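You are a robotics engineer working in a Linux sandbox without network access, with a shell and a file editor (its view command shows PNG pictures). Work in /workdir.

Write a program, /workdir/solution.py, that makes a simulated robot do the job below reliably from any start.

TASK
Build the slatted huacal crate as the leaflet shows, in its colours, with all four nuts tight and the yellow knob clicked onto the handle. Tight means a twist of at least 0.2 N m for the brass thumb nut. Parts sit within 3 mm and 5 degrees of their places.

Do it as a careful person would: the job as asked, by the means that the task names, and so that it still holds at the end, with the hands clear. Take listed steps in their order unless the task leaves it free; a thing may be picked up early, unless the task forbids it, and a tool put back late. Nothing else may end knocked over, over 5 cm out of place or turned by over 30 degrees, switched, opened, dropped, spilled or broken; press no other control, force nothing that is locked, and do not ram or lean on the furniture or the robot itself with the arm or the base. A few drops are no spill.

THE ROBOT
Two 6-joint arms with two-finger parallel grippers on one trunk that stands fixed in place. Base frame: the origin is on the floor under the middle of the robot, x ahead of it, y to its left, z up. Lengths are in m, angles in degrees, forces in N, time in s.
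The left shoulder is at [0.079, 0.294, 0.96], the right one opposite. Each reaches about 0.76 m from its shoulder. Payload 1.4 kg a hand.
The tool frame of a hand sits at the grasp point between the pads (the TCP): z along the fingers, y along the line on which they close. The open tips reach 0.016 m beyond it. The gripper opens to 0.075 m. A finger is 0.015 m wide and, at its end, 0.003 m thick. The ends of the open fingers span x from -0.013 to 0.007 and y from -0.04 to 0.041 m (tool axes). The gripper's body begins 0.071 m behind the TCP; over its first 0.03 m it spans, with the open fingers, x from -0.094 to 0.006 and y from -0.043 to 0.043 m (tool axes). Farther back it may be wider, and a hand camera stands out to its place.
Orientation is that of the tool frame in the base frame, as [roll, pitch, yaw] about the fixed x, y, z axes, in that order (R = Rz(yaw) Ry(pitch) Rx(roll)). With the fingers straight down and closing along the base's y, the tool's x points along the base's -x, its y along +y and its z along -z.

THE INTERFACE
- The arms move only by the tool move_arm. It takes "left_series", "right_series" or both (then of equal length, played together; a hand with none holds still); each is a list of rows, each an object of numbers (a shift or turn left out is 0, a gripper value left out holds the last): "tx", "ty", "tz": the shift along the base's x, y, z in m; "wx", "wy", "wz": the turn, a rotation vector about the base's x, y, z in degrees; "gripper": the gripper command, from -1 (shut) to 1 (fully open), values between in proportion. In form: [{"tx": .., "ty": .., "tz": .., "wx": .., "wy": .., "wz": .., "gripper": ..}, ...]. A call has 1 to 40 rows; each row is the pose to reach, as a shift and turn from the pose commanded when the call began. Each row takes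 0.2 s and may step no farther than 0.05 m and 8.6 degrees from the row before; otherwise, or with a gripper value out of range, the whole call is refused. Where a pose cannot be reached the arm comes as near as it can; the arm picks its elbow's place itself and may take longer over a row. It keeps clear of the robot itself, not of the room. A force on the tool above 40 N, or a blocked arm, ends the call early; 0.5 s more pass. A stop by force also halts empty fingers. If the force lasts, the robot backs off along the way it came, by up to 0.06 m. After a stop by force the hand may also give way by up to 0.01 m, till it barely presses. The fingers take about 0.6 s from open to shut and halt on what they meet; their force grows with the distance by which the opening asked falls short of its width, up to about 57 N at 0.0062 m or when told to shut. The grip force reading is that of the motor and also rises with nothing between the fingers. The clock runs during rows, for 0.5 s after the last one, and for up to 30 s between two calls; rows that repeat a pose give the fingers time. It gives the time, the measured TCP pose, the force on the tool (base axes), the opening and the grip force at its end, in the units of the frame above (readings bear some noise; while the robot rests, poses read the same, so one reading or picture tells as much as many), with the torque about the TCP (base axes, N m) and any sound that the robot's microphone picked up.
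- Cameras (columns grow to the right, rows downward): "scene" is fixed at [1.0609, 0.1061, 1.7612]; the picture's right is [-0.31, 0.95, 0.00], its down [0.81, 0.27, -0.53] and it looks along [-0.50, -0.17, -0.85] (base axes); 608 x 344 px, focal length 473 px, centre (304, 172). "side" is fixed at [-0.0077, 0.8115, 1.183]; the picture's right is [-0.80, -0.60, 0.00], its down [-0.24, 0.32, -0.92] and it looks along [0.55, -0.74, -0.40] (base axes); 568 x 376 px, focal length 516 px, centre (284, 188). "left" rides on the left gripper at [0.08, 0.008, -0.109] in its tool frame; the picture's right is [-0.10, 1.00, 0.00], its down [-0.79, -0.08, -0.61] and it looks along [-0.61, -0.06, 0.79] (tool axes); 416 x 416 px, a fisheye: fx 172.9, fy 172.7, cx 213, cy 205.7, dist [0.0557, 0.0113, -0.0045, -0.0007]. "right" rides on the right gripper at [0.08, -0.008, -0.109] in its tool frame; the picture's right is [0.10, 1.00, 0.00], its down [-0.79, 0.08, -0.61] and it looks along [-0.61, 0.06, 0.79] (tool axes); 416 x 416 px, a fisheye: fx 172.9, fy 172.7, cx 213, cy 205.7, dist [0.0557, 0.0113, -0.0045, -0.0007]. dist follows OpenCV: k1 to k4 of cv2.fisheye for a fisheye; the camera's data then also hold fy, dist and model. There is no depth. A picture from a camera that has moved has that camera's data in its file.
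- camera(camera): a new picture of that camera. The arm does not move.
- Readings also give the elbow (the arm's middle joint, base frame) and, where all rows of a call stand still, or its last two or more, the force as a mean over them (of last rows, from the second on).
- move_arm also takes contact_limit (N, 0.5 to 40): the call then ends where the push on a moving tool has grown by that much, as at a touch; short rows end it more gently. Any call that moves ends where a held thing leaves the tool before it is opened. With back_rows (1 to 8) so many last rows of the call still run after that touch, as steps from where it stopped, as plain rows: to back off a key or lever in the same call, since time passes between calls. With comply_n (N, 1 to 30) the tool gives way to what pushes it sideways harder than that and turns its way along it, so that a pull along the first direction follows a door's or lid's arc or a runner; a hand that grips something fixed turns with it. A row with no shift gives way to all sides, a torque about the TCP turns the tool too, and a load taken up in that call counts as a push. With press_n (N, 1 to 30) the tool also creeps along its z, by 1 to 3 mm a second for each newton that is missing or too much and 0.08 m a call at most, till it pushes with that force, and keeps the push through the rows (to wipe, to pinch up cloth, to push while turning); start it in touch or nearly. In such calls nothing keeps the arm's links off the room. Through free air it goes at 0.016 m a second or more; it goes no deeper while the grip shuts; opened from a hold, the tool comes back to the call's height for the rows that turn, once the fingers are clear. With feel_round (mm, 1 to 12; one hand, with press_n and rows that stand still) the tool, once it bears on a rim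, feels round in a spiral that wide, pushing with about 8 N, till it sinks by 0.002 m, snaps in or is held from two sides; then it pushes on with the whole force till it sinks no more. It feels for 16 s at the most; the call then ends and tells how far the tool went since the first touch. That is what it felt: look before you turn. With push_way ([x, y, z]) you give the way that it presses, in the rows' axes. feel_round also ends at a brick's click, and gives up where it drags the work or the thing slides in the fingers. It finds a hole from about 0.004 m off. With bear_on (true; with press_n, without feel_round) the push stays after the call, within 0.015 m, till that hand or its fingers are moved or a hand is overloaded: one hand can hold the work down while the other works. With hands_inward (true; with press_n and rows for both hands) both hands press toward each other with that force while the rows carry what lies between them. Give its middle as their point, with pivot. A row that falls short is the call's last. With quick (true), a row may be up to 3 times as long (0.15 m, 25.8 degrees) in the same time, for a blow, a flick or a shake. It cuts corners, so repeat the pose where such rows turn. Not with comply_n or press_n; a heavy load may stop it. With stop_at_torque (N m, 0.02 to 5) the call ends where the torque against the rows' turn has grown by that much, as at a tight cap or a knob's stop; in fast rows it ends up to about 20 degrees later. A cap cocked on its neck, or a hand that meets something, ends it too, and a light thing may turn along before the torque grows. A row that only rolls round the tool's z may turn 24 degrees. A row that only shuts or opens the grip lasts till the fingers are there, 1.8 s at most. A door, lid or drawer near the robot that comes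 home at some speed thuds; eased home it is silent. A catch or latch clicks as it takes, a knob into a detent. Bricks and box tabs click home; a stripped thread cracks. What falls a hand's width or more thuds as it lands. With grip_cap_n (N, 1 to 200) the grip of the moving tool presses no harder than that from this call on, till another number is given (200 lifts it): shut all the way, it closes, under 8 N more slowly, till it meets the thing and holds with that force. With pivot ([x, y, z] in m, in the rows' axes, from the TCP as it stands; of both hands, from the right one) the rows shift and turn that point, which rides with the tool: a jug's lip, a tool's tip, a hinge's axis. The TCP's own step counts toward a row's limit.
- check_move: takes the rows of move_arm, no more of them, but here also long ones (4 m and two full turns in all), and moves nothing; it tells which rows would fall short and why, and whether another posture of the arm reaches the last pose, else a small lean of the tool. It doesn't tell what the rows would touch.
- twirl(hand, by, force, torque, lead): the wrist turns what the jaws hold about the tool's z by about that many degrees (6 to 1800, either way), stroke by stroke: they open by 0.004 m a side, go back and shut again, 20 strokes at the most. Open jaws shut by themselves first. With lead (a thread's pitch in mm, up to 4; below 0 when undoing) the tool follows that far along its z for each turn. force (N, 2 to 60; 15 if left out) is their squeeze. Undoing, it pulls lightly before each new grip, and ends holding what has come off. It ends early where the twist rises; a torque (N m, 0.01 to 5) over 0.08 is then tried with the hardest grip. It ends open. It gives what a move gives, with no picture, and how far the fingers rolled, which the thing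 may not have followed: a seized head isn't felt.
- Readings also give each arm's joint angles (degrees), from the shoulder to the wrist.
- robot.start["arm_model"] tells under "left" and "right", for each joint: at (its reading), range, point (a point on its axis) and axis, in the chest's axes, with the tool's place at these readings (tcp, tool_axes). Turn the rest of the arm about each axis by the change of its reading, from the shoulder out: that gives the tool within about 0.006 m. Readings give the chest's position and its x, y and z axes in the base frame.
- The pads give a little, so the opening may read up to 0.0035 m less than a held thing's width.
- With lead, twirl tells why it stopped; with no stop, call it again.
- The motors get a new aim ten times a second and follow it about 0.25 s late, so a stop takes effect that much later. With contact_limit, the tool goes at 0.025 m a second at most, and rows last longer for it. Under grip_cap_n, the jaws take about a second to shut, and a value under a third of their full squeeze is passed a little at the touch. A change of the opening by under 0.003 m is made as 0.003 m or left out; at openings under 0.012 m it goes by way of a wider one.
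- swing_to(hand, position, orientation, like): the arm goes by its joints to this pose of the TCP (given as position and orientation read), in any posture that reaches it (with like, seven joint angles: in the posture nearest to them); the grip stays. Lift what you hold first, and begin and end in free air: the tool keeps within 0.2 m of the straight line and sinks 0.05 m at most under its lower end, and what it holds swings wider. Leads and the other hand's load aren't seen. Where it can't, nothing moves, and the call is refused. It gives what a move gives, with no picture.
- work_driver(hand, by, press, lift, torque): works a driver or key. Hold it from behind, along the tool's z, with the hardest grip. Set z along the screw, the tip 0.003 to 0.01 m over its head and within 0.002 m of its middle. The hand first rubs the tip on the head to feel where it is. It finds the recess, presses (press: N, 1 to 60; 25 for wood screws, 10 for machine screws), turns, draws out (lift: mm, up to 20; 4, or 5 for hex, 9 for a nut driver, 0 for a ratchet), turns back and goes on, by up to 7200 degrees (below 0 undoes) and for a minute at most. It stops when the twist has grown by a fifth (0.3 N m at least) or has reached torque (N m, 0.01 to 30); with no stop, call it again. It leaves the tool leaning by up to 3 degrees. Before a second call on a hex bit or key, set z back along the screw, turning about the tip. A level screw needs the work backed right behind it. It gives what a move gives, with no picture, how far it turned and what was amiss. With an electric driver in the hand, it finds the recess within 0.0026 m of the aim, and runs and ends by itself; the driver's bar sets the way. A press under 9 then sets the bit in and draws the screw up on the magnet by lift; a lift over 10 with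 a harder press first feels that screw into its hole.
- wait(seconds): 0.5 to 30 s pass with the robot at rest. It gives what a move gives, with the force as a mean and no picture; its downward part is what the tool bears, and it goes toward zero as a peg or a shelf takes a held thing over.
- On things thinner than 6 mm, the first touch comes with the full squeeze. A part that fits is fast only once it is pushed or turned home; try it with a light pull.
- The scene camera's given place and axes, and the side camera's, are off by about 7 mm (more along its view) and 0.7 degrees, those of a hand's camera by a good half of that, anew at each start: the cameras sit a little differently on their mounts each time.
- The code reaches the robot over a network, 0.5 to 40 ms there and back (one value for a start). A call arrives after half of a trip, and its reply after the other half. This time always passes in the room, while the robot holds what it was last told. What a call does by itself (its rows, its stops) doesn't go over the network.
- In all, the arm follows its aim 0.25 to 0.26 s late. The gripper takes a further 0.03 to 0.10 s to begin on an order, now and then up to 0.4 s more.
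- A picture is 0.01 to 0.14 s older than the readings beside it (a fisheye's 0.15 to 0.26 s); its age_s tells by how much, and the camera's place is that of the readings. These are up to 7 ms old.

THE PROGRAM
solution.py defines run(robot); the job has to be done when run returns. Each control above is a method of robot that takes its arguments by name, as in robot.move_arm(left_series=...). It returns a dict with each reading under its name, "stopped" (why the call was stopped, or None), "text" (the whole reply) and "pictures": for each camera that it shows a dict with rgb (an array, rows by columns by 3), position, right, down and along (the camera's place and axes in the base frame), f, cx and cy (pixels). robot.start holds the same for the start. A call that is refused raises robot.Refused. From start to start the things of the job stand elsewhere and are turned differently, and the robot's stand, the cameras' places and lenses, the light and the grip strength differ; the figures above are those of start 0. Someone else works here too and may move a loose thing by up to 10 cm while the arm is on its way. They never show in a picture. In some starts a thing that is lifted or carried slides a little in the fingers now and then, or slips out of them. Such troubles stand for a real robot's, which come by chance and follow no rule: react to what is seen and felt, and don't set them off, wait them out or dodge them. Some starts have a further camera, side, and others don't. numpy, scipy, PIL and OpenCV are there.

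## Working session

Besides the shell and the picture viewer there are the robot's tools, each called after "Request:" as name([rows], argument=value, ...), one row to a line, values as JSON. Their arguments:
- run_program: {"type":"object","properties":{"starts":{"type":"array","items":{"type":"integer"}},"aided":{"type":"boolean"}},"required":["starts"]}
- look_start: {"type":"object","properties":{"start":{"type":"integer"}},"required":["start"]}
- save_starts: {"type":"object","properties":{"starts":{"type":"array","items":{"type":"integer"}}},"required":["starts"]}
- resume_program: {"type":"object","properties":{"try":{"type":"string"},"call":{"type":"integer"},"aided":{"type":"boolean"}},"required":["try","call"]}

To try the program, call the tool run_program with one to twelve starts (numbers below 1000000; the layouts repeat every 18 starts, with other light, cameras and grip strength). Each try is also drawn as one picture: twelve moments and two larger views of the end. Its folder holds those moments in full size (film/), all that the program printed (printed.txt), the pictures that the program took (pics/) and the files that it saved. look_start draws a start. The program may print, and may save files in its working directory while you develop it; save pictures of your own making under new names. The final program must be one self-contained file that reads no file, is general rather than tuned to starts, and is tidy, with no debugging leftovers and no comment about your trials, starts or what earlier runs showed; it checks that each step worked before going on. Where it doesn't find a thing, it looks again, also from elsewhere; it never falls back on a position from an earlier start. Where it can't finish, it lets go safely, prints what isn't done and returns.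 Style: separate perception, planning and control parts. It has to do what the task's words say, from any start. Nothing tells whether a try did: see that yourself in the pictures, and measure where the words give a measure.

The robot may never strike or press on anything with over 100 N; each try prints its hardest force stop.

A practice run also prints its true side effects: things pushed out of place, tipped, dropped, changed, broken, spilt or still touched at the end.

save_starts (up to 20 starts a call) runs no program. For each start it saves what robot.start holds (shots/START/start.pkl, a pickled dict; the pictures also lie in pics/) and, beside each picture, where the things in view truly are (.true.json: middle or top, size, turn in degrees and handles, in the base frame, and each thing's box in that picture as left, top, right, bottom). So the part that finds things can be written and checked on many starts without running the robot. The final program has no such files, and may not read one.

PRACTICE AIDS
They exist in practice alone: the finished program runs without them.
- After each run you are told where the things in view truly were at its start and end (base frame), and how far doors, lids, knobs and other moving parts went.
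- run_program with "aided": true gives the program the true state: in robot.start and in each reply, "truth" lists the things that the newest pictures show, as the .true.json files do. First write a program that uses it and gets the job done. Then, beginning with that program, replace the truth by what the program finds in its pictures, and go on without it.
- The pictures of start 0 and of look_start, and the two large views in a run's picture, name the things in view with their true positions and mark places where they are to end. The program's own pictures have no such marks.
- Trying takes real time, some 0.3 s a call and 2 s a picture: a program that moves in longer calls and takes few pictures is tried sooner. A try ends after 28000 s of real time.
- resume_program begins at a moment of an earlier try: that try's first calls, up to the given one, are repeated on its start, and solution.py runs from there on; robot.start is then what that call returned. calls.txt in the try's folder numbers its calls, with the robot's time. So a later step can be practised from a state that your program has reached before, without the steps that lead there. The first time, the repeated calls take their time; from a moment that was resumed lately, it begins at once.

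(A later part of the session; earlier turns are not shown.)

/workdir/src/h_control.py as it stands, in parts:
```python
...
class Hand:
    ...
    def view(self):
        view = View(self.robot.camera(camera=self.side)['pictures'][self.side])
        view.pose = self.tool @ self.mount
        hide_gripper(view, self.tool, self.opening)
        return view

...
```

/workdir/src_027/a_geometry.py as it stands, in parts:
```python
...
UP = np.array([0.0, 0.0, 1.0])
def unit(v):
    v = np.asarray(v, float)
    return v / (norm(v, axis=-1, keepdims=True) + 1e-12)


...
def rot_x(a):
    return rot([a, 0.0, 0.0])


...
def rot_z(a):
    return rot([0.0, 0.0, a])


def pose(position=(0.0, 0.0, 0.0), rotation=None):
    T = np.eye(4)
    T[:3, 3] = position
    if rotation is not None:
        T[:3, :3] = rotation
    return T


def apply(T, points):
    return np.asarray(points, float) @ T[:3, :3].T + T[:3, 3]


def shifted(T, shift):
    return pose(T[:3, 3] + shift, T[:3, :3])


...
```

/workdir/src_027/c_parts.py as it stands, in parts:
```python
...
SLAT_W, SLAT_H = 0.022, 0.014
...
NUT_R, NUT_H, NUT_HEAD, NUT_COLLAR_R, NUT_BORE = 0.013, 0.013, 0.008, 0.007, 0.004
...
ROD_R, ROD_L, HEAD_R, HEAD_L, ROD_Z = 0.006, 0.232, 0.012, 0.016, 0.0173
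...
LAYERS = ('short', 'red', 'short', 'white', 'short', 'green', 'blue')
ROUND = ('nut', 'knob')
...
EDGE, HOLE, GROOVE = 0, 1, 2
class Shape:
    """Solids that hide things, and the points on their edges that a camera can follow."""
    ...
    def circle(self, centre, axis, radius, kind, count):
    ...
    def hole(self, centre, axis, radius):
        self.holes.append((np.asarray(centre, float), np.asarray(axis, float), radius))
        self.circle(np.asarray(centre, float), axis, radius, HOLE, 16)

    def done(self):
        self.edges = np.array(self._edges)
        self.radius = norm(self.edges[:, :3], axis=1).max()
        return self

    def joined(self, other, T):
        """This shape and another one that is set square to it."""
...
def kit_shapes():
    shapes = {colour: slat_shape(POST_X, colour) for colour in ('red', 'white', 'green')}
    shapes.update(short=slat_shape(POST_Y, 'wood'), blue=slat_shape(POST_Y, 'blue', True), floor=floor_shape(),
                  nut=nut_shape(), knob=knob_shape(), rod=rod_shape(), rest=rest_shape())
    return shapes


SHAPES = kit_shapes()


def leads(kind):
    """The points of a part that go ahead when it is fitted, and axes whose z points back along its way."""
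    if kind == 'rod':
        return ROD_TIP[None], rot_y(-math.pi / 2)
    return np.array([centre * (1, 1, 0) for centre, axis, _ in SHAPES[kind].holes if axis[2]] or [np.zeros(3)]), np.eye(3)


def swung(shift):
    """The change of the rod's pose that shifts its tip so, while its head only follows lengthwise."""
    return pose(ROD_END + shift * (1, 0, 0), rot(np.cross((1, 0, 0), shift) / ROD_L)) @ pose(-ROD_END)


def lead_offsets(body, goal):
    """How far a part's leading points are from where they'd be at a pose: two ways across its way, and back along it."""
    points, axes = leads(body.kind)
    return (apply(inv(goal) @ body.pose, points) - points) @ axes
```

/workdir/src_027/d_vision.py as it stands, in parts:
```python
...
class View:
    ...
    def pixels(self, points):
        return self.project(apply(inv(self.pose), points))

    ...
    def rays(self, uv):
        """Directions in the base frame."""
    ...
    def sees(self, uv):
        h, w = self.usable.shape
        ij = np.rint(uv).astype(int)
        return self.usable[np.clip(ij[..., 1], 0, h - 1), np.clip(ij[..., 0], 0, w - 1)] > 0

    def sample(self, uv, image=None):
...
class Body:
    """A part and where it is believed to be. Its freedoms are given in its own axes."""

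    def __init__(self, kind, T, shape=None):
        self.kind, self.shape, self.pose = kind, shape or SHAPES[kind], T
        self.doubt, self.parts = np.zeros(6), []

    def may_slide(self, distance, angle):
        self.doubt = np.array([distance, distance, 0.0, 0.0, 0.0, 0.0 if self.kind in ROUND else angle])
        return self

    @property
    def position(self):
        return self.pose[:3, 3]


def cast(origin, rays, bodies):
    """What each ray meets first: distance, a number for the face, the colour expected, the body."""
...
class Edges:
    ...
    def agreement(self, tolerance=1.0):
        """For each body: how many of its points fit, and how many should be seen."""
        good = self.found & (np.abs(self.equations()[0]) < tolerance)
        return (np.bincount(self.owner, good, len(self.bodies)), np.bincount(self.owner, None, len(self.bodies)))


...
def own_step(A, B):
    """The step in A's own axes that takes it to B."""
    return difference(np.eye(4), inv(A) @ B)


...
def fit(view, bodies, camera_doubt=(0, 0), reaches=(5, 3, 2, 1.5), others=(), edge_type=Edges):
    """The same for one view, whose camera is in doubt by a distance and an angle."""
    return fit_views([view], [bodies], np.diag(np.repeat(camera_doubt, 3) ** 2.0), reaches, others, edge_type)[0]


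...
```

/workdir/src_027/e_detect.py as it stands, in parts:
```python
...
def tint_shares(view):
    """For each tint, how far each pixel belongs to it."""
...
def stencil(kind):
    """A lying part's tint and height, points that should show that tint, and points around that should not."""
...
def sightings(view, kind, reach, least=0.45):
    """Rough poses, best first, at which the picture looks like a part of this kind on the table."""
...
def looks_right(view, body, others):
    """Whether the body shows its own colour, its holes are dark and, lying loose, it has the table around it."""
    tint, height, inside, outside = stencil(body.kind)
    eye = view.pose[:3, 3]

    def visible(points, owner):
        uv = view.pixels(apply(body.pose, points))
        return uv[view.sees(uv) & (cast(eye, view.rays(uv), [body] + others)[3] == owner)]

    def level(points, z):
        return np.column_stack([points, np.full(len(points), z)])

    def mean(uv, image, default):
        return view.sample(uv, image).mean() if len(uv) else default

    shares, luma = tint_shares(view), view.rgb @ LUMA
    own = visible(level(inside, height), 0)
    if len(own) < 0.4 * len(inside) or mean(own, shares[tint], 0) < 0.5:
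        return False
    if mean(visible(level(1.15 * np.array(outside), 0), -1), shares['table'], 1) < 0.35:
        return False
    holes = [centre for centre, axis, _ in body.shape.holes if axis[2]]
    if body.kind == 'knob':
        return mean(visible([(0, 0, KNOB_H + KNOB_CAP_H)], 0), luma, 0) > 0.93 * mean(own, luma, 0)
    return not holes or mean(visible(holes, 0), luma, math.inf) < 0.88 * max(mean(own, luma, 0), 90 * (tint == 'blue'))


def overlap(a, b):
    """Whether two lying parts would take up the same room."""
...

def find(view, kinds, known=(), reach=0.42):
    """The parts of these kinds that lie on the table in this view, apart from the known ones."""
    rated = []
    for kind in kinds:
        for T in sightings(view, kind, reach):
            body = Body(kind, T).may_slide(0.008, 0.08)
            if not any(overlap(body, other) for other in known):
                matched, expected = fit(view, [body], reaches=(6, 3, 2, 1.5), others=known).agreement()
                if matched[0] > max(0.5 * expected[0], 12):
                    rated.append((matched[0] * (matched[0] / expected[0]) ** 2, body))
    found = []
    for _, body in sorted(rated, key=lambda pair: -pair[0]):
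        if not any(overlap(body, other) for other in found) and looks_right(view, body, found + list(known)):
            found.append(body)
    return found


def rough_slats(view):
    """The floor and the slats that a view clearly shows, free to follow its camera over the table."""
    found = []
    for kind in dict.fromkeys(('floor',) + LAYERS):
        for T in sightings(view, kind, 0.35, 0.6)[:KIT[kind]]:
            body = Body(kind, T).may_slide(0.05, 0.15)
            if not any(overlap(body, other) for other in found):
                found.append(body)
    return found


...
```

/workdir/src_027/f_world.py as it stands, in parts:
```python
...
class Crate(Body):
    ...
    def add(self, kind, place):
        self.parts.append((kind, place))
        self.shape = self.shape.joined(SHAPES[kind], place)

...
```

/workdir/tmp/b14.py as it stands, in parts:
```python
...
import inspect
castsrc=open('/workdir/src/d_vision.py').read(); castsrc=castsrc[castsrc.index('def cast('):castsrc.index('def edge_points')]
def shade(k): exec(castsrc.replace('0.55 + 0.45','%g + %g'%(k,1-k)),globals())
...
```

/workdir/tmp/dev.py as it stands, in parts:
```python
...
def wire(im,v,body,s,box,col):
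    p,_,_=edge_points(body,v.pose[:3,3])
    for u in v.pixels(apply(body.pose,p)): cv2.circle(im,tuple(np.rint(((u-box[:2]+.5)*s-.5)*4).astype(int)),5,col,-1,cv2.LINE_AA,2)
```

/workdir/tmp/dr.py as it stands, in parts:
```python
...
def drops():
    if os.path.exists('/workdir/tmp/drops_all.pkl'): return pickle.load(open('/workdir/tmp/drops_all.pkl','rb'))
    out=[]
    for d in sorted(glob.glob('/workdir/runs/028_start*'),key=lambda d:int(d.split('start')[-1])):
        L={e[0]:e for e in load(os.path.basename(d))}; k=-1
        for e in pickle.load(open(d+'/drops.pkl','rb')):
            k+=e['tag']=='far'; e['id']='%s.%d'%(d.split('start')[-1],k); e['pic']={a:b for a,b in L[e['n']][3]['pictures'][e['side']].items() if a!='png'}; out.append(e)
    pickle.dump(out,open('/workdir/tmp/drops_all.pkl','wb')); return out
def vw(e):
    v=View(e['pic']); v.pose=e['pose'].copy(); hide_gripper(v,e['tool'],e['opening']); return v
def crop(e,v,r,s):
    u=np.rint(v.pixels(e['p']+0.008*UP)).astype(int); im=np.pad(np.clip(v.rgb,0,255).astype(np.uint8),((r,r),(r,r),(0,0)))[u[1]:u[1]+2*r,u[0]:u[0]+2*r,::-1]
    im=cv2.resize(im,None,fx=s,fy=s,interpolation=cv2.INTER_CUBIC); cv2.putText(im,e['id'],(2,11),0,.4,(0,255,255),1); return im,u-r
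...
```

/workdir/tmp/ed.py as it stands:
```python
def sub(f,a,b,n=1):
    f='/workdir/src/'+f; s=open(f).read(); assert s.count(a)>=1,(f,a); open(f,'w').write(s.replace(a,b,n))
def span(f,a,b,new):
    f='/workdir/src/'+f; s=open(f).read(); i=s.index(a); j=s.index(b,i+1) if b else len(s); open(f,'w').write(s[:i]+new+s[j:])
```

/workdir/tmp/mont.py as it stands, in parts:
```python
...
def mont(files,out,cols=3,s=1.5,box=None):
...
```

```bash
cd /workdir; cp -r src src_028; cat > tmp/p1.py <<'EOF'
exec(open('/workdir/tmp/ed.py').read())
sub('c_parts.py','''SHAPES = kit_shapes()

''','''SHAPES = kit_shapes()


def tipped_over(shape, angle):
    """The pose of a shape that is turned about its x axis and just touches the ground."""
    R = rot_x(angle)
    lows = [c @ R[2] - half @ np.abs(R[2]) for c, half, _ in shape.boxes]
    lows += [c @ R[2] - half * abs(axis @ R[2]) - r * norm(np.cross(axis, R[2])) for c, axis, r, half, *_ in shape.cylinders]
    return pose((0, -R[1, 2] * SLAT_H / 2, -min(lows)), R)


def fallen_shape(kind, quarters):
    """A part on its side or upside down; a round one then shows its underside."""
    s = Shape().joined(SHAPES[kind], np.eye(4))
    if kind in ROUND:
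        s.hole((0, 0, 0), -UP, NUT_BORE if kind == 'nut' else ROD_R)
    if kind == 'nut':
        s.circle(np.zeros(3), -UP, NUT_COLLAR_R, EDGE, 16)
    return Shape().joined(s.done(), tipped_over(s, quarters * math.pi / 2))


FALLEN = {(kind, quarters): fallen_shape(kind, quarters) for kind in LAYERS + ROUND for quarters in range(1, 2 + (kind in ROUND))}

''')
sub('d_vision.py','''    """A part and where it is believed to be. Its freedoms are given in its own axes."""

    def __init__(self, kind, T, shape=None):
        self.kind, self.shape, self.pose = kind, shape or SHAPES[kind], T
''','''    """A part, where it is believed to be and by how many quarter turns it has tipped. Its freedoms are in its own axes."""

    def __init__(self, kind, T, shape=None, tipped=0):
        self.kind, self.pose, self.tipped = kind, T, tipped
        self.shape = shape or (FALLEN[kind, tipped] if tipped else SHAPES[kind])
''')
sub('d_vision.py',"0.0 if self.kind in ROUND else angle])","0.0 if self.kind in ROUND and self.tipped != 1 else angle])")
EOF
python3 tmp/p1.py; cat > tmp/q1.py <<'EOF'
exec(open('/workdir/tmp/dr.py').read().split("if __name__")[0])
LAB={}
for i in '0.5,1.1,1.4,3.1,5.2,5.5,7.1,9.1,10.1,12.1,12.5,13.1,13.2,13.5,17.5,3.0,9.0,13.0,16.0,17.0'.split(','): LAB[i]=2
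for i in '0.1,0.2,2.1,2.2,2.5,3.2,7.2,7.4,0.0,2.0,7.0'.split(','): LAB[i]=1
for i in '1.2,3.5,5.1,9.2,9.5,10.2,10.4,12.2,16.1,16.4,17.1,17.2,1.0,5.0,12.0'.split(','): LAB[i]=0
def attitudes(kind,T):
    yaws=range(0,360,30) if kind in ROUND else (0,180)
    B=[Body(kind,T)]+[Body(kind,T@pose(rotation=rot_z(math.radians(y))),tipped=1) for y in yaws]
    return B+[Body(kind,T,tipped=2)]*(kind in ROUND)
if __name__=='__main__':
  D=drops(); ims=[]; ok=0; n=0
  for e in D:
    if e['kind'] in ROUND and e['tag']==sys.argv[1] and e['id'] in LAB:
        v=vw(e); known=[Body(k,T) for k,T in e['known']]
        S=[T for T in sightings(v,e['kind'],0.33,0.3)]
        p=[x for x in D if x['id']==e['id']][-1]['p']
        S=[T for T in S if norm(T[:3,3]-p)<0.02]
        if not S: print(e['id'],'none'); continue
        best={}
        for b in attitudes(e['kind'],S[0]):
            b.may_slide(0.008,0.3); E=fit(v,[b],reaches=(6,3,2,1.5),others=known); m,x=(a[0] for a in E.agreement())
            sc=m*(m/(x+1e-9))**2
            if sc>=best.get(b.tipped,(0,))[0]: best[b.tipped]=(sc,m,x,b,E)
        w=max(best,key=lambda k:best[k][0]); n+=1; ok+=w==LAB[e['id']]
        print(e['id'],e['kind'],LAB[e['id']],w,'' if w==LAB[e['id']] else 'WRONG',[(int(best[k][1]),int(best[k][2])) for k in sorted(best)])
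  print(ok,n)
EOF
time python3 tmp/q1.py near
```

```text
0.0 knob 1 1  [(23, 38), (41, 55), (27, 57)]
0.0 knob 1 1  [(18, 40), (27, 52), (13, 56)]
0.1 nut 1 1  [(26, 55), (37, 64), (18, 62)]
0.1 nut 1 1  [(13, 54), (41, 50), (18, 60)]
0.2 nut 1 0 WRONG [(28, 54), (24, 57), (18, 61)]
0.2 nut 1 1  [(5, 54), (24, 66), (12, 60)]
0.5 nut 2 2  [(31, 54), (23, 58), (50, 60)]
0.5 nut 2 2  [(36, 54), (25, 56), (54, 60)]
1.0 knob 0 0  [(35, 36), (20, 35), (39, 56)]
1.0 knob 0 0  [(37, 40), (22, 35), (37, 56)]
1.1 nut 2 2  [(25, 54), (28, 54), (47, 61)]
1.1 nut 2 2  [(30, 54), (31, 57), (49, 60)]
1.2 nut 0 2 WRONG [(28, 55), (19, 58), (31, 63)]
1.2 nut 0 0  [(39, 54), (32, 67), (27, 59)]
1.4 nut 2 2  [(28, 55), (30, 54), (43, 63)]
1.4 nut 2 2  [(40, 55), (32, 54), (55, 60)]
2.0 knob 1 1  [(25, 38), (43, 55), (28, 57)]
2.0 knob 1 1  [(12, 40), (23, 34), (12, 57)]
2.1 nut 1 1  [(16, 53), (23, 60), (14, 65)]
2.1 nut 1 2 WRONG [(13, 49), (22, 50), (27, 52)]
2.2 nut 1 1  [(8, 55), (15, 39), (8, 63)]
2.2 nut 1 1  [(16, 55), (44, 63), (18, 60)]
2.5 nut 1 1  [(21, 55), (33, 54), (20, 63)]
2.5 nut 1 1  [(19, 55), (34, 57), (16, 61)]
3.0 knob 2 2  [(32, 38), (25, 36), (56, 56)]
3.0 knob 2 2  [(34, 40), (20, 35), (50, 56)]
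3.1 nut 2 2  [(24, 55), (30, 58), (52, 63)]
3.1 nut 2 2  [(40, 55), (33, 67), (54, 60)]
3.2 nut 1 1  [(17, 46), (48, 63), (14, 58)]
3.2 nut 1 1  [(16, 50), (49, 64), (14, 58)]
3.5 nut 0 0  [(34, 55), (21, 54), (32, 63)]
3.5 nut 0 0  [(46, 55), (19, 54), (30, 61)]
5.0 knob 0 0  [(34, 38), (20, 36), (34, 57)]
5.0 knob 0 0  [(37, 41), (27, 57), (36, 57)]
5.1 nut 0 0  [(48, 54), (24, 61), (28, 61)]
5.1 nut 0 0  [(45, 54), (30, 67), (30, 60)]
5.2 nut 2 2  [(34, 54), (24, 54), (50, 62)]
5.2 nut 2 2  [(33, 54), (29, 64), (47, 59)]
5.5 nut 2 1 WRONG [(7, 55), (25, 63), (10, 61)]
5.5 nut 2 2  [(40, 55), (33, 63), (55, 60)]
7.0 knob 1 1  [(27, 38), (48, 57), (30, 56)]
7.0 knob 1 1  [(16, 40), (23, 34), (16, 56)]
7.1 nut 2 1 WRONG [(19, 54), (27, 56), (10, 59)]
7.1 nut 2 2  [(31, 54), (31, 58), (48, 60)]
7.2 nut 1 1  [(20, 55), (34, 54), (19, 63)]
7.2 nut 1 1  [(11, 54), (20, 37), (11, 59)]
7.4 nut 1 1  [(13, 43), (46, 60), (12, 50)]
7.4 nut 1 1  [(16, 40), (33, 50), (15, 41)]
9.0 knob 2 2  [(22, 37), (17, 36), (49, 56)]
9.1 nut 2 2  [(37, 55), (21, 53), (49, 62)]
9.1 nut 2 2  [(33, 55), (27, 66), (50, 60)]
9.2 nut 0 0  [(30, 55), (17, 53), (26, 63)]
9.2 nut 0 0  [(40, 54), (26, 63), (29, 59)]
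9.5 nut 0 0  [(43, 55), (24, 54), (27, 62)]
10.1 nut 2 2  [(39, 55), (32, 54), (53, 65)]
10.1 nut 2 2  [(30, 55), (23, 58), (52, 60)]
10.2 none
10.2 none
10.4 nut 0 0  [(37, 52), (20, 42), (20, 31)]
10.4 nut 0 0  [(33, 52), (15, 51), (20, 28)]
12.0 knob 0 0  [(36, 38), (22, 36), (39, 56)]
12.0 knob 0 0  [(36, 40), (21, 35), (37, 56)]
12.1 nut 2 2  [(26, 54), (21, 58), (47, 62)]
12.1 nut 2 2  [(34, 54), (22, 54), (45, 59)]
12.2 nut 0 0  [(32, 55), (23, 62), (30, 63)]
12.2 nut 0 0  [(45, 55), (25, 63), (30, 60)]
12.5 nut 2 2  [(26, 55), (20, 54), (43, 63)]
12.5 nut 2 2  [(33, 54), (28, 59), (48, 59)]
13.0 knob 2 2  [(33, 37), (21, 36), (53, 56)]
13.0 knob 2 2  [(37, 40), (20, 33), (55, 56)]
13.1 nut 2 2  [(27, 55), (25, 54), (42, 63)]
13.1 nut 2 2  [(38, 54), (25, 57), (53, 60)]
13.2 nut 2 1 WRONG [(19, 54), (23, 61), (10, 61)]
13.2 nut 2 2  [(36, 54), (28, 53), (53, 60)]
13.5 nut 2 1 WRONG [(18, 54), (32, 63), (11, 61)]
13.5 nut 2 2  [(32, 54), (27, 58), (49, 60)]
16.0 knob 2 2  [(28, 39), (21, 35), (52, 57)]
16.0 knob 2 2  [(35, 41), (23, 37), (52, 57)]
16.1 nut 0 0  [(42, 54), (20, 65), (23, 61)]
16.1 nut 0 0  [(31, 54), (16, 62), (20, 60)]
16.4 nut 0 0  [(38, 54), (17, 63), (20, 62)]
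16.4 nut 0 0  [(40, 54), (14, 57), (23, 59)]
17.0 knob 2 2  [(24, 38), (17, 36), (44, 57)]
17.0 knob 2 2  [(37, 41), (18, 36), (53, 57)]
17.1 nut 0 0  [(35, 55), (20, 63), (25, 63)]
17.1 nut 0 0  [(47, 54), (25, 63), (24, 59)]
17.2 nut 0 2 WRONG [(18, 54), (19, 54), (24, 61)]
17.2 nut 0 0  [(30, 54), (17, 42), (16, 30)]
17.5 none
17.5 none
78 86
real	0m28.410s
user	0m26.398s
sys	0m0.354s
```

```bash
cd /workdir; cat > tmp/q2.py <<'EOF'
exec(open('/workdir/tmp/q1.py').read().split("if __name__=='__main__':\n  D")[0])
D=drops(); ims=[]; seen={}
for e in D:
    if e['tag']=='near' and e['id'] in '0.2 1.2 2.1 2.2 5.5 7.1 13.2 13.5 17.2 10.2 17.5 9.2 3.5 12.2'.split():
        v=vw(e); im,o=crop(e,v,30,2.6); sh=tint_shares(v)['yellow']; r=30
        s=np.pad(sh,r)[o[1]+r:o[1]+3*r,o[0]+r:o[0]+3*r]; s=cv2.resize((s*255).astype(np.uint8),im.shape[1::-1],interpolation=cv2.INTER_NEAREST)
        ims+= [im,np.dstack([s]*3)]
mont(ims,'/workdir/tmp/a.png',8,1)
EOF
python3 tmp/q2.py
```

```text
(no output)
```

View /workdir/tmp/a.png

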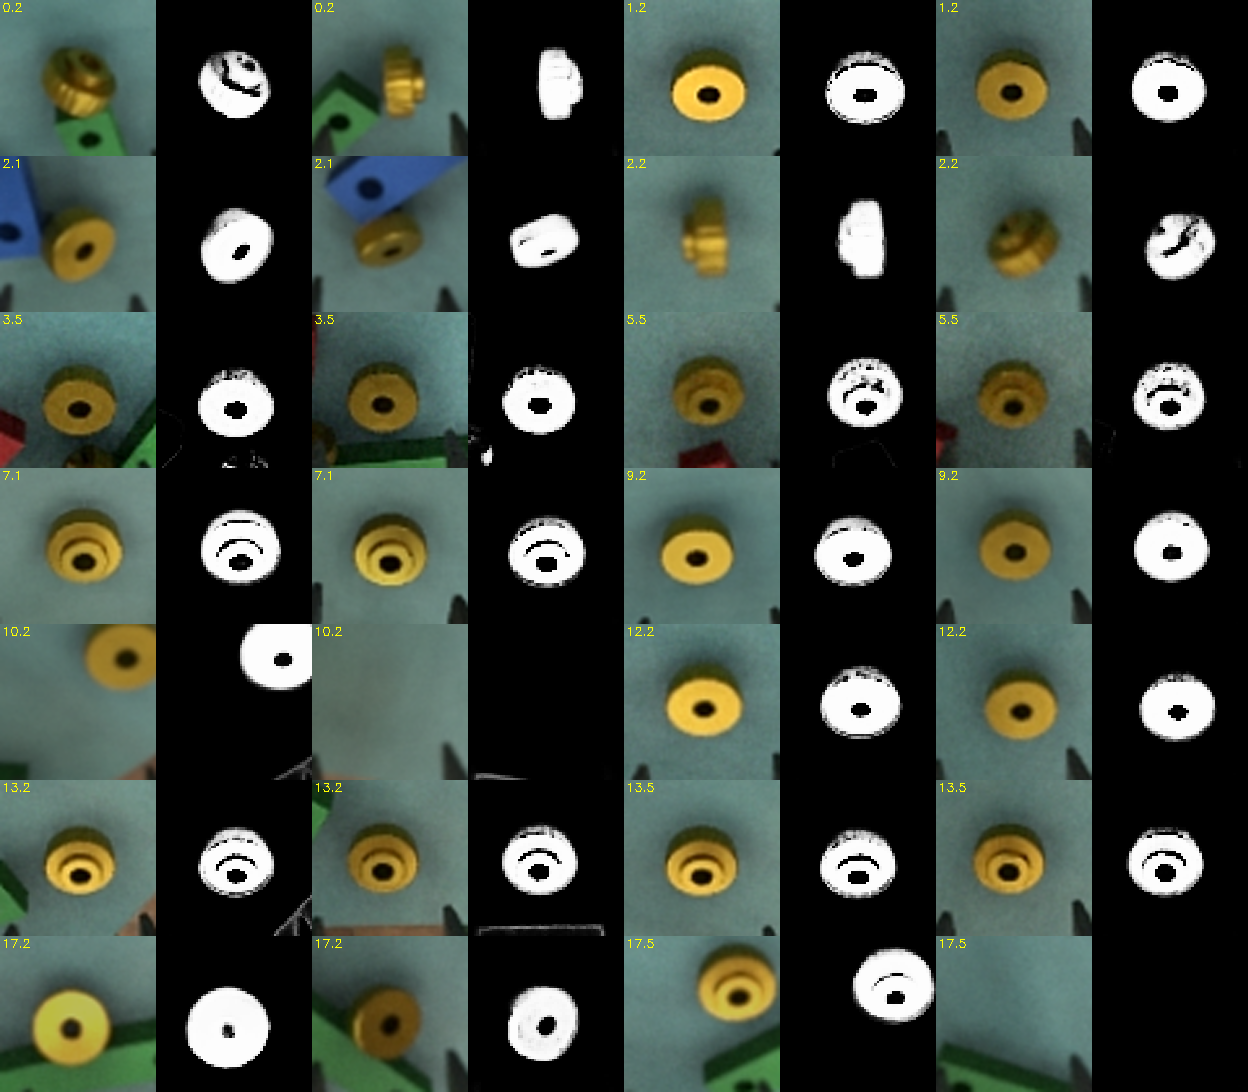

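```bash
cd /workdir; cat > tmp/q3.py <<'EOF'
exec(open('/workdir/tmp/q1.py').read().split("if __name__=='__main__':\n  D")[0])
def iou(view,body,others):
    tint=stencil(body.kind)[0]
    uv=view.pixels(apply(body.pose,body.shape.edges[:,:3])); lo,hi=uv.min(0)-5,uv.max(0)+5
    uv=np.stack(np.meshgrid(*np.linspace(lo,hi,40).T),-1).reshape(-1,2); uv=uv[view.sees(uv)]
    _,face,_,owner=cast(view.pose[:3,3],view.rays(uv),[body]+others)
    want=((owner==0)&(face>0))[owner<1]; got=view.sample(uv,tint_shares(view)[tint])[owner<1]
    return (want*got).sum()/(np.maximum(want,got).sum()+1e-6)
from multiprocessing import Pool
D=drops()
def one(e):
        v=vw(e); known=[Body(k,T) for k,T in e['known']]
        S=[T for T in sightings(v,e['kind'],0.33,0.3)]
        p=[x for x in D if x['id']==e['id']][-1]['p']
        S=[T for T in S if norm(T[:3,3]-p)<0.02]
        if not S: return None
        out=[]
        for rnd in range(2):
          T=S[0] if rnd==0 else pose(max(out,key=lambda o:o[3])[4][:3,3])
          for b in attitudes(e['kind'],T):
            b.may_slide(0.008,0.3); E=fit(v,[b],reaches=(6,3,2,1.5),others=known); m,x=(a[0] for a in E.agreement())
            out.append((b.tipped,m,x,iou(v,b,known),b.pose,rnd))
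        return e['id'],out
if __name__=='__main__':
  R={}
  for tag in('near','far'):
    with Pool(4) as P: R[tag]=[r for r in P.map(one,[e for e in D if e['kind'] in ROUND and e['tag']==tag and e['id'] in LAB]) if r]
    for name,f in dict(edge1=lambda o:o[1]*(o[1]/(o[2]+1e-6))**2*(o[5]==0),edge=lambda o:o[1]*(o[1]/(o[2]+1e-6))**2,ratio=lambda o:o[1]/(o[2]+10),iou=lambda o:o[3],both=lambda o:o[1]/(o[2]+10)+2*o[3],both4=lambda o:o[1]/(o[2]+10)+4*o[3]).items():
        wrong=[(i,max(out,key=f)[0]) for i,out in R[tag] if max(out,key=f)[0]!=LAB[i]]
        print(tag,name,len(wrong),'of',len(R[tag]),wrong)
  pickle.dump(R,open('/workdir/tmp/q3.pkl','wb'))
EOF
nproc; time python3 tmp/q3.py
```

```text
2
near edge1 8 of 86 [('0.2', 0), ('1.2', 2), ('2.1', 2), ('5.5', 1), ('7.1', 1), ('13.2', 1), ('13.5', 1), ('17.2', 2)]
near edge 8 of 86 [('0.2', 0), ('1.2', 2), ('2.1', 2), ('5.5', 0), ('7.1', 1), ('13.2', 1), ('13.5', 1), ('17.2', 2)]
near ratio 7 of 86 [('0.2', 0), ('2.1', 2), ('5.5', 0), ('7.1', 1), ('13.2', 1), ('13.5', 1), ('17.2', 2)]
near iou 16 of 86 [('0.1', 0), ('1.0', 1), ('1.0', 1), ('1.1', 0), ('1.4', 1), ('3.1', 1), ('5.2', 1), ('5.2', 0), ('5.5', 0), ('7.1', 1), ('12.0', 1), ('13.1', 0), ('13.1', 1), ('13.2', 1), ('13.5', 1), ('13.5', 1)]
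near both 5 of 86 [('0.2', 0), ('5.5', 0), ('7.1', 1), ('13.2', 1), ('13.5', 1)]
near both4 6 of 86 [('0.2', 0), ('2.5', 0), ('5.5', 0), ('7.1', 1), ('13.2', 1), ('13.5', 1)]
far edge1 6 of 46 [('2.0', 0), ('2.1', 2), ('7.0', 0), ('9.2', 2), ('10.4', 1), ('17.2', 1)]
far edge 6 of 46 [('2.0', 0), ('2.1', 2), ('7.0', 0), ('9.2', 2), ('10.4', 1), ('17.2', 1)]
far ratio 6 of 46 [('2.0', 0), ('2.1', 2), ('7.0', 0), ('9.2', 2), ('10.4', 1), ('17.2', 1)]
far iou 14 of 46 [('0.5', 0), ('1.0', 1), ('1.4', 0), ('2.1', 0), ('5.2', 0), ('5.5', 0), ('7.0', 0), ('9.1', 0), ('10.1', 0), ('10.4', 2), ('12.0', 1), ('16.0', 0), ('17.0', 0), ('17.5', 0)]
far both 7 of 46 [('2.0', 0), ('2.1', 2), ('7.0', 0), ('9.2', 2), ('10.4', 2), ('16.0', 0), ('17.0', 0)]
far both4 7 of 46 [('2.0', 0), ('2.1', 0), ('7.0', 0), ('9.2', 2), ('10.4', 2), ('16.0', 0), ('17.0', 0)]
real	0m58.886s
user	1m27.054s
sys	0m0.783s
```

```bash
cd /workdir; cat > tmp/q4.py <<'EOF'
exec(open('/workdir/tmp/q3.py').read().split("def one")[0])
def one(e):
        v=vw(e); known=[Body(k,T) for k,T in e['known']]
        S=[T for T in sightings(v,e['kind'],0.33,0.3)]
        p=[x for x in D if x['id']==e['id']][-1]['p']
        S=[T for T in S if norm(T[:3,3]-p)<0.02]
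        if not S: return None
        out=[]; ahead=unit((S[0][:3,3]-v.pose[:3,3])*(1,1,0))
        for rnd,d in enumerate((0,0.004,-0.004)):
          T=shifted(S[0],d*ahead)
          for b in attitudes(e['kind'],T):
            b.may_slide(0.008,0.3); E=fit(v,[b],reaches=(4,2.5,1.5,1.5),others=known); m,x=(a[0] for a in E.agreement())
            out.append((b.tipped,m,x,iou(v,b,known),b.pose,rnd,own_step(S[0],b.pose)[:3]@ahead))
        return e['id'],out
if __name__=='__main__':
  R={}
  for tag in('near','far'):
    with Pool(2) as P: R[tag]=[r for r in P.map(one,[e for e in D if e['kind'] in ROUND and e['tag']==tag and e['id'] in LAB]) if r]
    for name,f in dict(edge1=lambda o:o[1]*(o[1]/(o[2]+1e-6))**2*(o[5]==0),edge=lambda o:o[1]*(o[1]/(o[2]+1e-6))**2,ratio=lambda o:o[1]/(o[2]+10),iou=lambda o:o[3],both=lambda o:o[1]/(o[2]+10)+2*o[3],both4=lambda o:o[1]/(o[2]+10)+4*o[3]).items():
        wrong=[(i,max(out,key=f)[0]) for i,out in R[tag] if max(out,key=f)[0]!=LAB[i]]
        print(tag,name,len(wrong),'of',len(R[tag]),wrong)
    f=lambda o:o[1]/(o[2]+10)
    print([(LAB[i],round(max(out,key=f)[6]*1e3),round(f(max(out,key=f)),2)) for i,out in R[tag]])
  pickle.dump(R,open('/workdir/tmp/q3.pkl','wb'))
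EOF
time python3 tmp/q4.py
```

```text
near edge1 10 of 86 [('0.2', 0), ('1.2', 2), ('2.1', 2), ('5.5', 1), ('7.1', 1), ('9.1', 0), ('12.1', 0), ('13.2', 1), ('13.5', 1), ('17.2', 2)]
near edge 6 of 86 [('1.2', 2), ('2.1', 2), ('7.1', 0), ('13.2', 1), ('13.5', 1), ('17.2', 2)]
near ratio 5 of 86 [('2.1', 2), ('7.1', 0), ('13.2', 1), ('13.5', 1), ('17.2', 2)]
near iou 14 of 86 [('0.1', 0), ('1.0', 1), ('1.0', 1), ('1.1', 0), ('1.4', 0), ('3.1', 1), ('5.2', 1), ('7.1', 0), ('12.0', 1), ('13.1', 0), ('13.1', 0), ('13.2', 1), ('13.5', 1), ('13.5', 0)]
near both 3 of 86 [('7.1', 0), ('13.2', 1), ('13.5', 1)]
near both4 3 of 86 [('7.1', 0), ('13.2', 1), ('13.5', 1)]
[(1, -6, np.float64(0.64)), (1, -4, np.float64(0.41)), (1, -6, np.float64(0.71)), (1, -3, np.float64(0.62)), (1, -9, np.float64(0.67)), (1, 1, np.float64(0.4)), (2, 3, np.float64(0.71)), (2, 3, np.float64(0.8)), (0, 6, np.float64(0.76)), (0, -1, np.float64(0.74)), (2, 3, np.float64(0.65)), (2, 2, np.float64(0.7)), (0, -1, np.float64(0.43)), (0, 2, np.float64(0.61)), (2, 4, np.float64(0.59)), (2, 3, np.float64(0.79)), (1, -5, np.float64(0.66)), (1, 2, np.float64(0.52)), (1, -6, np.float64(0.31)), (1, 5, np.float64(0.4)), (1, -1, np.float64(0.32)), (1, -5, np.float64(0.62)), (1, -5, np.float64(0.52)), (1, -7, np.float64(0.64)), (2, -3, np.float64(0.83)), (2, -1, np.float64(0.77)), (2, -1, np.float64(0.71)), (2, 6, np.float64(0.79)), (1, -5, np.float64(0.64)), (1, -3, np.float64(0.66)), (0, -1, np.float64(0.52)), (0, -2, np.float64(0.66)), (0, 2, np.float64(0.71)), (0, 3, np.float64(0.73)), (0, 0, np.float64(0.75)), (0, 2, np.float64(0.7)), (2, 5, np.float64(0.68)), (2, 6, np.float64(0.7)), (2, 11, np.float64(0.66)), (2, 6, np.float64(0.79)), (1, 1, np.float64(0.72)), (1, -1, np.float64(0.52)), (2, 6, np.float64(0.5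)), (2, 3, np.float64(0.7)), (1, -1, np.float64(0.55)), (1, -2, np.float64(0.36)), (1, 0, np.float64(0.67)), (1, 0, np.float64(0.55)), (2, -2, np.float64(0.74)), (2, 3, np.float64(0.68)), (2, 6, np.float64(0.7)), (0, 0, np.float64(0.46)), (0, 3, np.float64(0.62)), (0, 1, np.float64(0.68)), (2, 4, np.float64(0.72)), (2, 4, np.float64(0.76)), (0, -1, np.float64(0.6)), (0, 1, np.float64(0.55)), (0, -2, np.float64(0.75)), (0, 2, np.float64(0.72)), (2, 6, np.float64(0.64)), (2, 4, np.float64(0.65)), (0, 2, np.float64(0.51)), (0, 3, np.float64(0.72)), (2, 3, np.float64(0.59)), (2, 3, np.float64(0.7)), (2, -4, np.float64(0.8)), (2, -4, np.float64(0.85)), (2, 5, np.float64(0.58)), (2, 3, np.float64(0.76)), (2, 5, np.float64(0.41)), (2, 5, np.float64(0.76)), (2, 5, np.float64(0.43)), (2, 5, np.float64(0.69)), (2, -4, np.float64(0.79)), (2, -2, np.float64(0.79)), (0, 2, np.float64(0.67)), (0, 1, np.float64(0.48)), (0, 1, np.float64(0.59)), (0, 1, np.float64(0.62)), (2, -3, np.float64(0.69)), (2, 0, np.float64(0.79)), (0, 4, np.float64(0.54)), (0, 1, np.float64(0.73)), (0, -1, np.float64(0.34)), (0, 1, np.float64(0.48))]
far edge1 6 of 46 [('2.0', 0), ('2.1', 0), ('7.0', 0), ('9.2', 2), ('10.4', 1), ('17.2', 1)]
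far edge 7 of 46 [('1.4', 1), ('2.0', 0), ('2.1', 2), ('7.0', 0), ('9.2', 2), ('10.4', 1), ('17.2', 1)]
far ratio 6 of 46 [('2.0', 0), ('2.1', 2), ('7.0', 0), ('9.2', 2), ('10.4', 1), ('17.2', 1)]
far iou 14 of 46 [('0.0', 0), ('0.5', 0), ('1.0', 1), ('1.4', 0), ('2.1', 2), ('5.2', 0), ('5.5', 0), ('7.0', 0), ('9.1', 0), ('10.4', 1), ('12.0', 1), ('16.0', 0), ('17.0', 0), ('17.5', 0)]
far both 7 of 46 [('2.0', 0), ('2.1', 2), ('7.0', 0), ('9.2', 2), ('10.4', 1), ('16.0', 0), ('17.0', 0)]
far both4 7 of 46 [('2.0', 0), ('2.1', 0), ('7.0', 0), ('9.2', 2), ('10.4', 2), ('16.0', 0), ('17.0', 0)]
[(1, -1, np.float64(0.69)), (1, -4, np.float64(0.82)), (1, -8, np.float64(0.83)), (2, 3, np.float64(0.8)), (0, 2, np.float64(0.8)), (2, 4, np.float64(0.74)), (0, 1, np.float64(0.77)), (2, 6, np.float64(0.64)), (1, 1, np.float64(0.62)), (1, -2, np.float64(0.58)), (1, 1, np.float64(0.55)), (1, -4, np.float64(0.75)), (2, -3, np.float64(0.85)), (2, 2, np.float64(0.83)), (1, -4, np.float64(0.6)), (0, 4, np.float64(0.73)), (0, 1, np.float64(0.78)), (0, 0, np.float64(0.75)), (2, 3, np.float64(0.84)), (2, 0, np.float64(0.83)), (1, 1, np.float64(0.5)), (2, 3, np.float64(0.83)), (1, -4, np.float64(0.64)), (1, -3, np.float64(0.69)), (2, -3, np.float64(0.76)), (2, 2, np.float64(0.83)), (0, -1, np.float64(0.66)), (0, 1, np.float64(0.84)), (2, 2, np.float64(0.86)), (0, 3, np.float64(0.79)), (0, -4, np.float64(0.43)), (0, -1, np.float64(0.78)), (2, 5, np.float64(0.58)), (0, 1, np.float64(0.67)), (2, 3, np.float64(0.67)), (2, -1, np.float64(0.79)), (2, 5, np.float64(0.8)), (2, 6, np.float64(0.61)), (2, 6, np.float64(0.84)), (2, 0, np.float64(0.82)), (0, 3, np.float64(0.77)), (0, 4, np.float64(0.75)), (2, 0, np.float64(0.83)), (0, 1, np.float64(0.68)), (0, 9, np.float64(0.48)), (2, 0, np.float64(0.74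))]
real	1m31.715s
user	1m57.758s
sys	0m0.573s
```

```bash
cd /workdir; sed -i 's/enumerate((0,0.004,-0.004))/enumerate((0.002,0.008,-0.004))/; /print(\[(LAB/d' tmp/q4.py; time python3 tmp/q4.py
```

```text
near edge1 9 of 86 [('0.1', 0), ('1.2', 2), ('2.1', 2), ('2.5', 0), ('5.5', 0), ('7.1', 1), ('13.2', 1), ('13.5', 1), ('17.2', 2)]
near edge 3 of 86 [('1.2', 2), ('2.1', 2), ('17.2', 2)]
near ratio 2 of 86 [('2.1', 2), ('17.2', 2)]
near iou 12 of 86 [('0.1', 0), ('1.0', 1), ('1.0', 1), ('1.1', 0), ('1.4', 1), ('3.1', 0), ('5.2', 1), ('5.2', 0), ('5.5', 0), ('13.1', 0), ('13.1', 1), ('13.5', 0)]
near both 0 of 86 []
near both4 0 of 86 []
far edge1 6 of 46 [('2.0', 0), ('2.1', 0), ('9.2', 2), ('10.2', 2), ('10.4', 1), ('17.2', 1)]
far edge 8 of 46 [('1.4', 1), ('2.0', 0), ('2.1', 2), ('7.0', 0), ('9.2', 2), ('10.2', 2), ('10.4', 1), ('17.2', 1)]
far ratio 6 of 46 [('2.0', 0), ('2.1', 2), ('7.0', 0), ('9.2', 2), ('10.4', 1), ('17.2', 1)]
far iou 14 of 46 [('0.5', 0), ('1.0', 1), ('1.4', 0), ('2.1', 0), ('5.2', 0), ('5.5', 0), ('7.0', 0), ('9.1', 0), ('10.1', 0), ('10.4', 1), ('12.0', 1), ('16.0', 0), ('17.0', 0), ('17.5', 0)]
far both 7 of 46 [('2.0', 0), ('2.1', 2), ('7.0', 0), ('9.2', 2), ('10.4', 2), ('16.0', 0), ('17.0', 0)]
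far both4 7 of 46 [('2.0', 0), ('2.1', 0), ('7.0', 0), ('9.2', 2), ('10.4', 2), ('16.0', 0), ('17.0', 0)]
real	1m38.046s
user	2m4.011s
sys	0m0.597s
```

```bash
cd /workdir; cat > tmp/p1.py <<'EOF'
exec(open('/workdir/tmp/ed.py').read())
sub('e_detect.py','''    holes = [centre for centre, axis, _ in body.shape.holes if axis[2]]
    if body.kind == 'knob':''','''    holes = [centre for centre, axis, _ in body.shape.holes if axis[2] > 0]
    if body.kind == 'knob' and not body.tipped:''')
span('e_detect.py','def find(view','def rough_slats','''def ways_to_lie(kind, T, eye):
    """A part that has fallen to about this pose, on each of its sides."""
    turns, ahead = 12 if kind in ROUND else 2, unit((T[:3, 3] - eye) * (1, 1, 0))
    ways = [(0, 0), (2, 0)] + [(1, 2 * math.pi * k / turns) for k in range(turns)]
    return [Body(kind, shifted(T, shift * ahead) @ pose(rotation=rot_z(yaw)), tipped=tipped).may_slide(0.008, 0.3)
            for tipped, yaw in ways if not tipped or (kind, tipped) in FALLEN for shift in (-0.004, 0.002, 0.008)]


def find(view, kinds, known=(), reach=0.42, fallen=False):
    """The parts of these kinds that lie on the table in this view, apart from the known ones."""
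    rated = []
    for kind in kinds:
        for T in sightings(view, kind, reach, 0.35 if fallen else 0.45):
            if any(overlap(Body(kind, T), other) for other in known):
                continue
            for body in ways_to_lie(kind, T, view.pose[:3, 3]) if fallen else [Body(kind, T).may_slide(0.008, 0.08)]:
                (matched,), (shown,) = fit(view, [body], reaches=(4 if fallen else 6, 3, 2, 1.5), others=known).agreement()
                if matched > max((0.4 if fallen else 0.5) * shown, 12):
                    rated.append((matched / (shown + 10) if fallen else matched ** 3 / shown ** 2, body))
    found = []
    for _, body in sorted(rated, key=lambda pair: -pair[0]):
        if not any(overlap(body, other) for other in found) and looks_right(view, body, found + list(known)):
            found.append(body)
    return found


''')
EOF
cat tmp/ed.py; python3 tmp/p1.py; cat > tmp/q5.py <<'EOF'
exec(open('/workdir/tmp/q1.py').read().split("def attitudes")[0])
from multiprocessing import Pool
D=drops()
def one(e):
    v=vw(e); known=[Body(k,T) for k,T in e['known']]; t=time.process_time()
    F=find(v,[e['kind']],known,0.33,True); p=[x for x in D if x['id']==e['id']][-1]['p']
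    F.sort(key=lambda b:norm(b.position-p)); t=time.process_time()-t
    r=30 if e['kind'] in ROUND else 100; s=2.6 if e['kind'] in ROUND else 1.0
    im,o=crop(dict(e,p=p),v,r,s)
    for b in F: wire(im,v,b,s,o,[(255,0,255),(0,255,255),(0,0,255)][b.tipped])
    return e['id'],e['kind'],e['tag'],[(b.tipped,round(norm(b.position-p)*1e3)) for b in F],round(t,1),im
if __name__=='__main__':
    kinds=ROUND if sys.argv[1]=='round' else LAYERS
    with Pool(2) as P: R=P.map(one,[e for e in D if e['kind'] in kinds and (e['id'] in LAB or kinds is LAYERS)])
    for i in dict.fromkeys(r[0] for r in R):
        rs=[r for r in R if r[0]==i]; print(i,rs[0][1],LAB.get(i),[r[3] for r in rs],max(r[4] for r in rs))
    pickle.dump(R,open('/workdir/tmp/q5.pkl','wb'))
    seen=set(); ims=[r[5] for r in R if r[2]=='near' and not (r[0] in seen or seen.add(r[0]))]
    mont(ims,'/workdir/tmp/a.png',8,1)
EOF
time python3 tmp/q5.py round; time python3 tmp/q5.py slats
```

```text
def sub(f,a,b,n=1):
    f='/workdir/src/'+f; s=open(f).read(); assert s.count(a)>=1,(f,a); open(f,'w').write(s.replace(a,b,n))
def span(f,a,b,new):
    f='/workdir/src/'+f; s=open(f).read(); i=s.index(a); j=s.index(b,i+1) if b else len(s); open(f,'w').write(s[:i]+new+s[j:])
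0.0 knob 1 [[(1, 2)], [(1, 2)], [(1, 2), (1, 265)]] 3.2
0.1 nut 1 [[(1, 4)], [(1, 5)], [(1, 5), (1, 229)]] 3.5
0.2 nut 1 [[(1, 5), (1, 141)], [(1, 6), (1, 140)], [(1, 6)]] 4.3
0.5 nut 2 [[(2, 2)], [(2, 2)], [(2, 2)]] 0.8
1.0 knob 0 [[(0, 2)], [(0, 2)], [(0, 2)]] 0.8
1.1 nut 2 [[(2, 2)], [(2, 3)], [(2, 2)]] 0.8
1.2 nut 0 [[(0, 3)], [(0, 3)], [(0, 3)]] 0.8
1.4 nut 2 [[(2, 6)], [(2, 7)], [(2, 7)]] 0.9
2.0 knob 1 [[(0, 2)], [(1, 2), (1, 147), (1, 249), (1, 260)], [(1, 2), (1, 209)]] 4.1
2.1 nut 1 [[(2, 1)], [], [(2, 3), (1, 160), (1, 252)]] 4.2
2.2 nut 1 [[(1, 2)], [], [(1, 3)]] 0.8
2.5 nut 1 [[(1, 1), (1, 108)], [(1, 1), (1, 110)], [(1, 1), (1, 108)]] 1.6
3.0 knob 2 [[(2, 3)], [(2, 3), (1, 223), (1, 254)], [(2, 5)]] 4.2
3.1 nut 2 [[(2, 5)], [(2, 5), (1, 243)], [(2, 5)]] 2.7
3.2 nut 1 [[(1, 3)], [(1, 3)], [(1, 5)]] 0.9
3.5 nut 0 [[(0, 4), (1, 43)], [(0, 4), (1, 44)], [(0, 3)]] 1.7
5.0 knob 0 [[(0, 2)], [(0, 3)], [(0, 3)]] 2.2
5.1 nut 0 [[(0, 2)], [(0, 2)], [(0, 2)]] 1.5
5.2 nut 2 [[(2, 5)], [(2, 5)], [(2, 4), (1, 240), (1, 286)]] 3.6
5.5 nut 2 [[(2, 4)], [(2, 4)], [(2, 4)]] 0.9
7.0 knob 1 [[(0, 1)], [(1, 2), (1, 144), (1, 171), (1, 249)], [(1, 2), (1, 169)]] 4.1
7.1 nut 2 [[(2, 3)], [(2, 3)], [(2, 4), (1, 273)]] 6.0
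7.2 nut 1 [[(1, 2)], [(1, 2)], [(1, 2)]] 0.9
7.4 nut 1 [[(1, 4), (1, 133)], [(1, 4), (1, 135)], [(1, 3), (1, 134)]] 1.6
9.0 knob 2 [[(2, 2)], [(2, 2), (1, 193)]] 2.3
9.1 nut 2 [[(2, 1)], [(2, 2)], [(2, 3)]] 0.9
9.2 nut 0 [[(2, 2)], [(0, 3), (1, 136)], [(0, 2)]] 3.2
9.5 nut 0 [[(0, 2)], [(0, 6), (1, 156), (1, 206)]] 3.1
10.1 nut 2 [[(2, 4)], [(2, 4)], [(2, 4), (1, 232)]] 4.9
10.2 nut 0 [[(0, 3)], [(0, 29)], [(0, 83)]] 0.8
10.4 nut 0 [[(1, 4)], [(1, 148), (2, 167)], [(1, 155)]] 0.9
12.0 knob 0 [[(0, 2)], [(0, 2)], [(0, 3), (1, 181)]] 1.7
12.1 nut 2 [[(2, 4)], [(2, 5)], [(2, 4)]] 3.1
12.2 nut 0 [[(0, 2)], [(0, 2)], [(0, 3)]] 0.8
12.5 nut 2 [[(2, 3)], [(2, 3)], [(2, 3)]] 0.9
13.0 knob 2 [[(2, 1)], [(2, 1), (1, 108)], [(2, 1), (1, 113), (1, 150), (1, 243)]] 4.0
13.1 nut 2 [[(2, 5)], [(2, 5)], [(2, 4)]] 0.8
13.2 nut 2 [[(2, 4)], [(2, 4)], [(2, 3)]] 0.9
13.5 nut 2 [[(2, 4)], [(2, 4)], [(2, 3)]] 0.9
16.0 knob 2 [[(2, 3)], [(2, 3)], [(2, 4)]] 1.4
16.1 nut 0 [[(0, 2), (2, 58)], [(0, 2)], [(0, 1), (0, 59)]] 1.5
16.4 nut 0 [[(0, 4)], [(0, 4), (1, 166)], [(0, 3), (1, 146), (1, 162)]] 1.7
17.0 knob 2 [[(2, 2)], [(2, 2), (1, 255)], [(2, 0)]] 3.0
17.1 nut 0 [[(0, 2)], [(0, 2)], [(0, 1)]] 0.9
17.2 nut 0 [[(1, 8)], [], [(0, 112)]] 0.8
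17.5 nut 2 [[(2, 1)], [(2, 17)], [(2, 64), (1, 146)]] 2.4
0.3 blue None [[(0, 72)], [(0, 72)], [(0, 73)]] 1.0
0.4 blue None [[(0, 3)], [], []] 1.1
0.6 short None [[(0, 3)], [(0, 2)], [(0, 3)]] 0.6
0.7 white None [[(0, 1)], [(0, 1)], [(0, 1)]] 0.8
1.3 blue None [[(1, 3)], [(1, 3)], [(1, 4)]] 0.9
1.5 short None [[(1, 0)], [(1, 27)], []] 0.5
1.6 white None [[(0, 1)], [(0, 1)], [(0, 1)]] 0.6
2.3 blue None [[(1, 3)], [], []] 1.0
2.4 blue None [[(0, 2), (1, 305)], [(0, 2)], []] 1.4
2.6 short None [[(0, 4)], [(0, 4)], [(0, 5)]] 0.4
2.7 red None [[(1, 6)], [(1, 6)], []] 0.7
3.3 blue None [[(0, 2)], [(0, 3)], [(0, 3)]] 0.8
3.4 blue None [[(1, 2)], [(1, 2)], [(1, 2)]] 1.3
3.6 short None [[(0, 2)], [(0, 2)], []] 0.5
3.7 white None [[(1, 5)], [(1, 4)], []] 0.5
5.3 blue None [[(1, 4)], [(1, 4)], [(1, 4)]] 0.9
5.4 blue None [[(0, 1), (1, 145)], [(0, 1), (1, 145)], [(0, 2)]] 1.2
5.6 short None [[(0, 3)], [(0, 25)], [(0, 3)]] 0.4
5.7 white None [[(0, 1)], [(0, 1)], [(0, 1)]] 0.6
7.3 blue None [[(1, 4)], [(1, 3)], [(1, 4)]] 0.9
7.5 short None [[(0, 4)], [(0, 4)], [(0, 4)]] 0.6
7.6 white None [[(1, 1)], [(1, 3)], []] 0.5
9.3 blue None [[(0, 4)], [], [(0, 4)]] 0.9
9.4 blue None [[(1, 2)], [(1, 2)], [(1, 2)]] 0.9
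9.6 short None [[(0, 3)], [(0, 3)], [(0, 3)]] 0.5
9.7 white None [[(0, 1)], [(0, 1)], [(0, 1)]] 0.5
10.3 blue None [[(1, 2)], [(1, 2)], [(1, 2)]] 1.2
10.5 short None [[(0, 2)], [(0, 2)], [(0, 2)]] 0.7
10.6 red None [[(0, 3)], [(0, 3)], [(0, 4)]] 0.6
12.3 blue None [[(0, 3)], [(0, 3)], [(0, 3)]] 0.8
12.4 blue None [[(0, 4)], [(0, 3)], [(0, 3)]] 1.1
12.6 short None [[(1, 2)], [(1, 18)], []] 0.6
12.7 red None [[(0, 2)], [(0, 2)], [(0, 2)]] 0.6
13.3 blue None [[(1, 5)], [(1, 6)], [(1, 4)]] 1.1
13.4 blue None [[(0, 2)], [(0, 2)], [(0, 2)]] 0.9
13.6 short None [[(0, 2)], [(0, 1)], [(0, 1)]] 0.5
13.7 red None [[(0, 4)], [(0, 4)], [(0, 5)]] 0.6
16.2 blue None [[(0, 3)], [(0, 3)], [(0, 3)]] 1.2
16.3 blue None [[(1, 2)], [(1, 3)], [(1, 4)]] 1.1
16.5 short None [[(0, 3)], [(0, 3)], []] 0.4
16.6 red None [[(0, 7)], [(1, 9)], [(0, 10)]] 0.5
17.3 blue None [[(1, 2)], [(1, 3)], [(1, 2)]] 1.0
17.4 blue None [[(1, 3), (1, 164)], [(1, 2)], [(1, 2)]] 1.3
17.6 short None [[(1, 2)], [(1, 1)], []] 0.5
17.7 white None [[(0, 4)], [(0, 4)], []] 0.6
real	2m38.520s
user	3m21.916s
sys	0m0.606s

real	0m55.165s
user	1m33.044s
sys	0m0.574s
```

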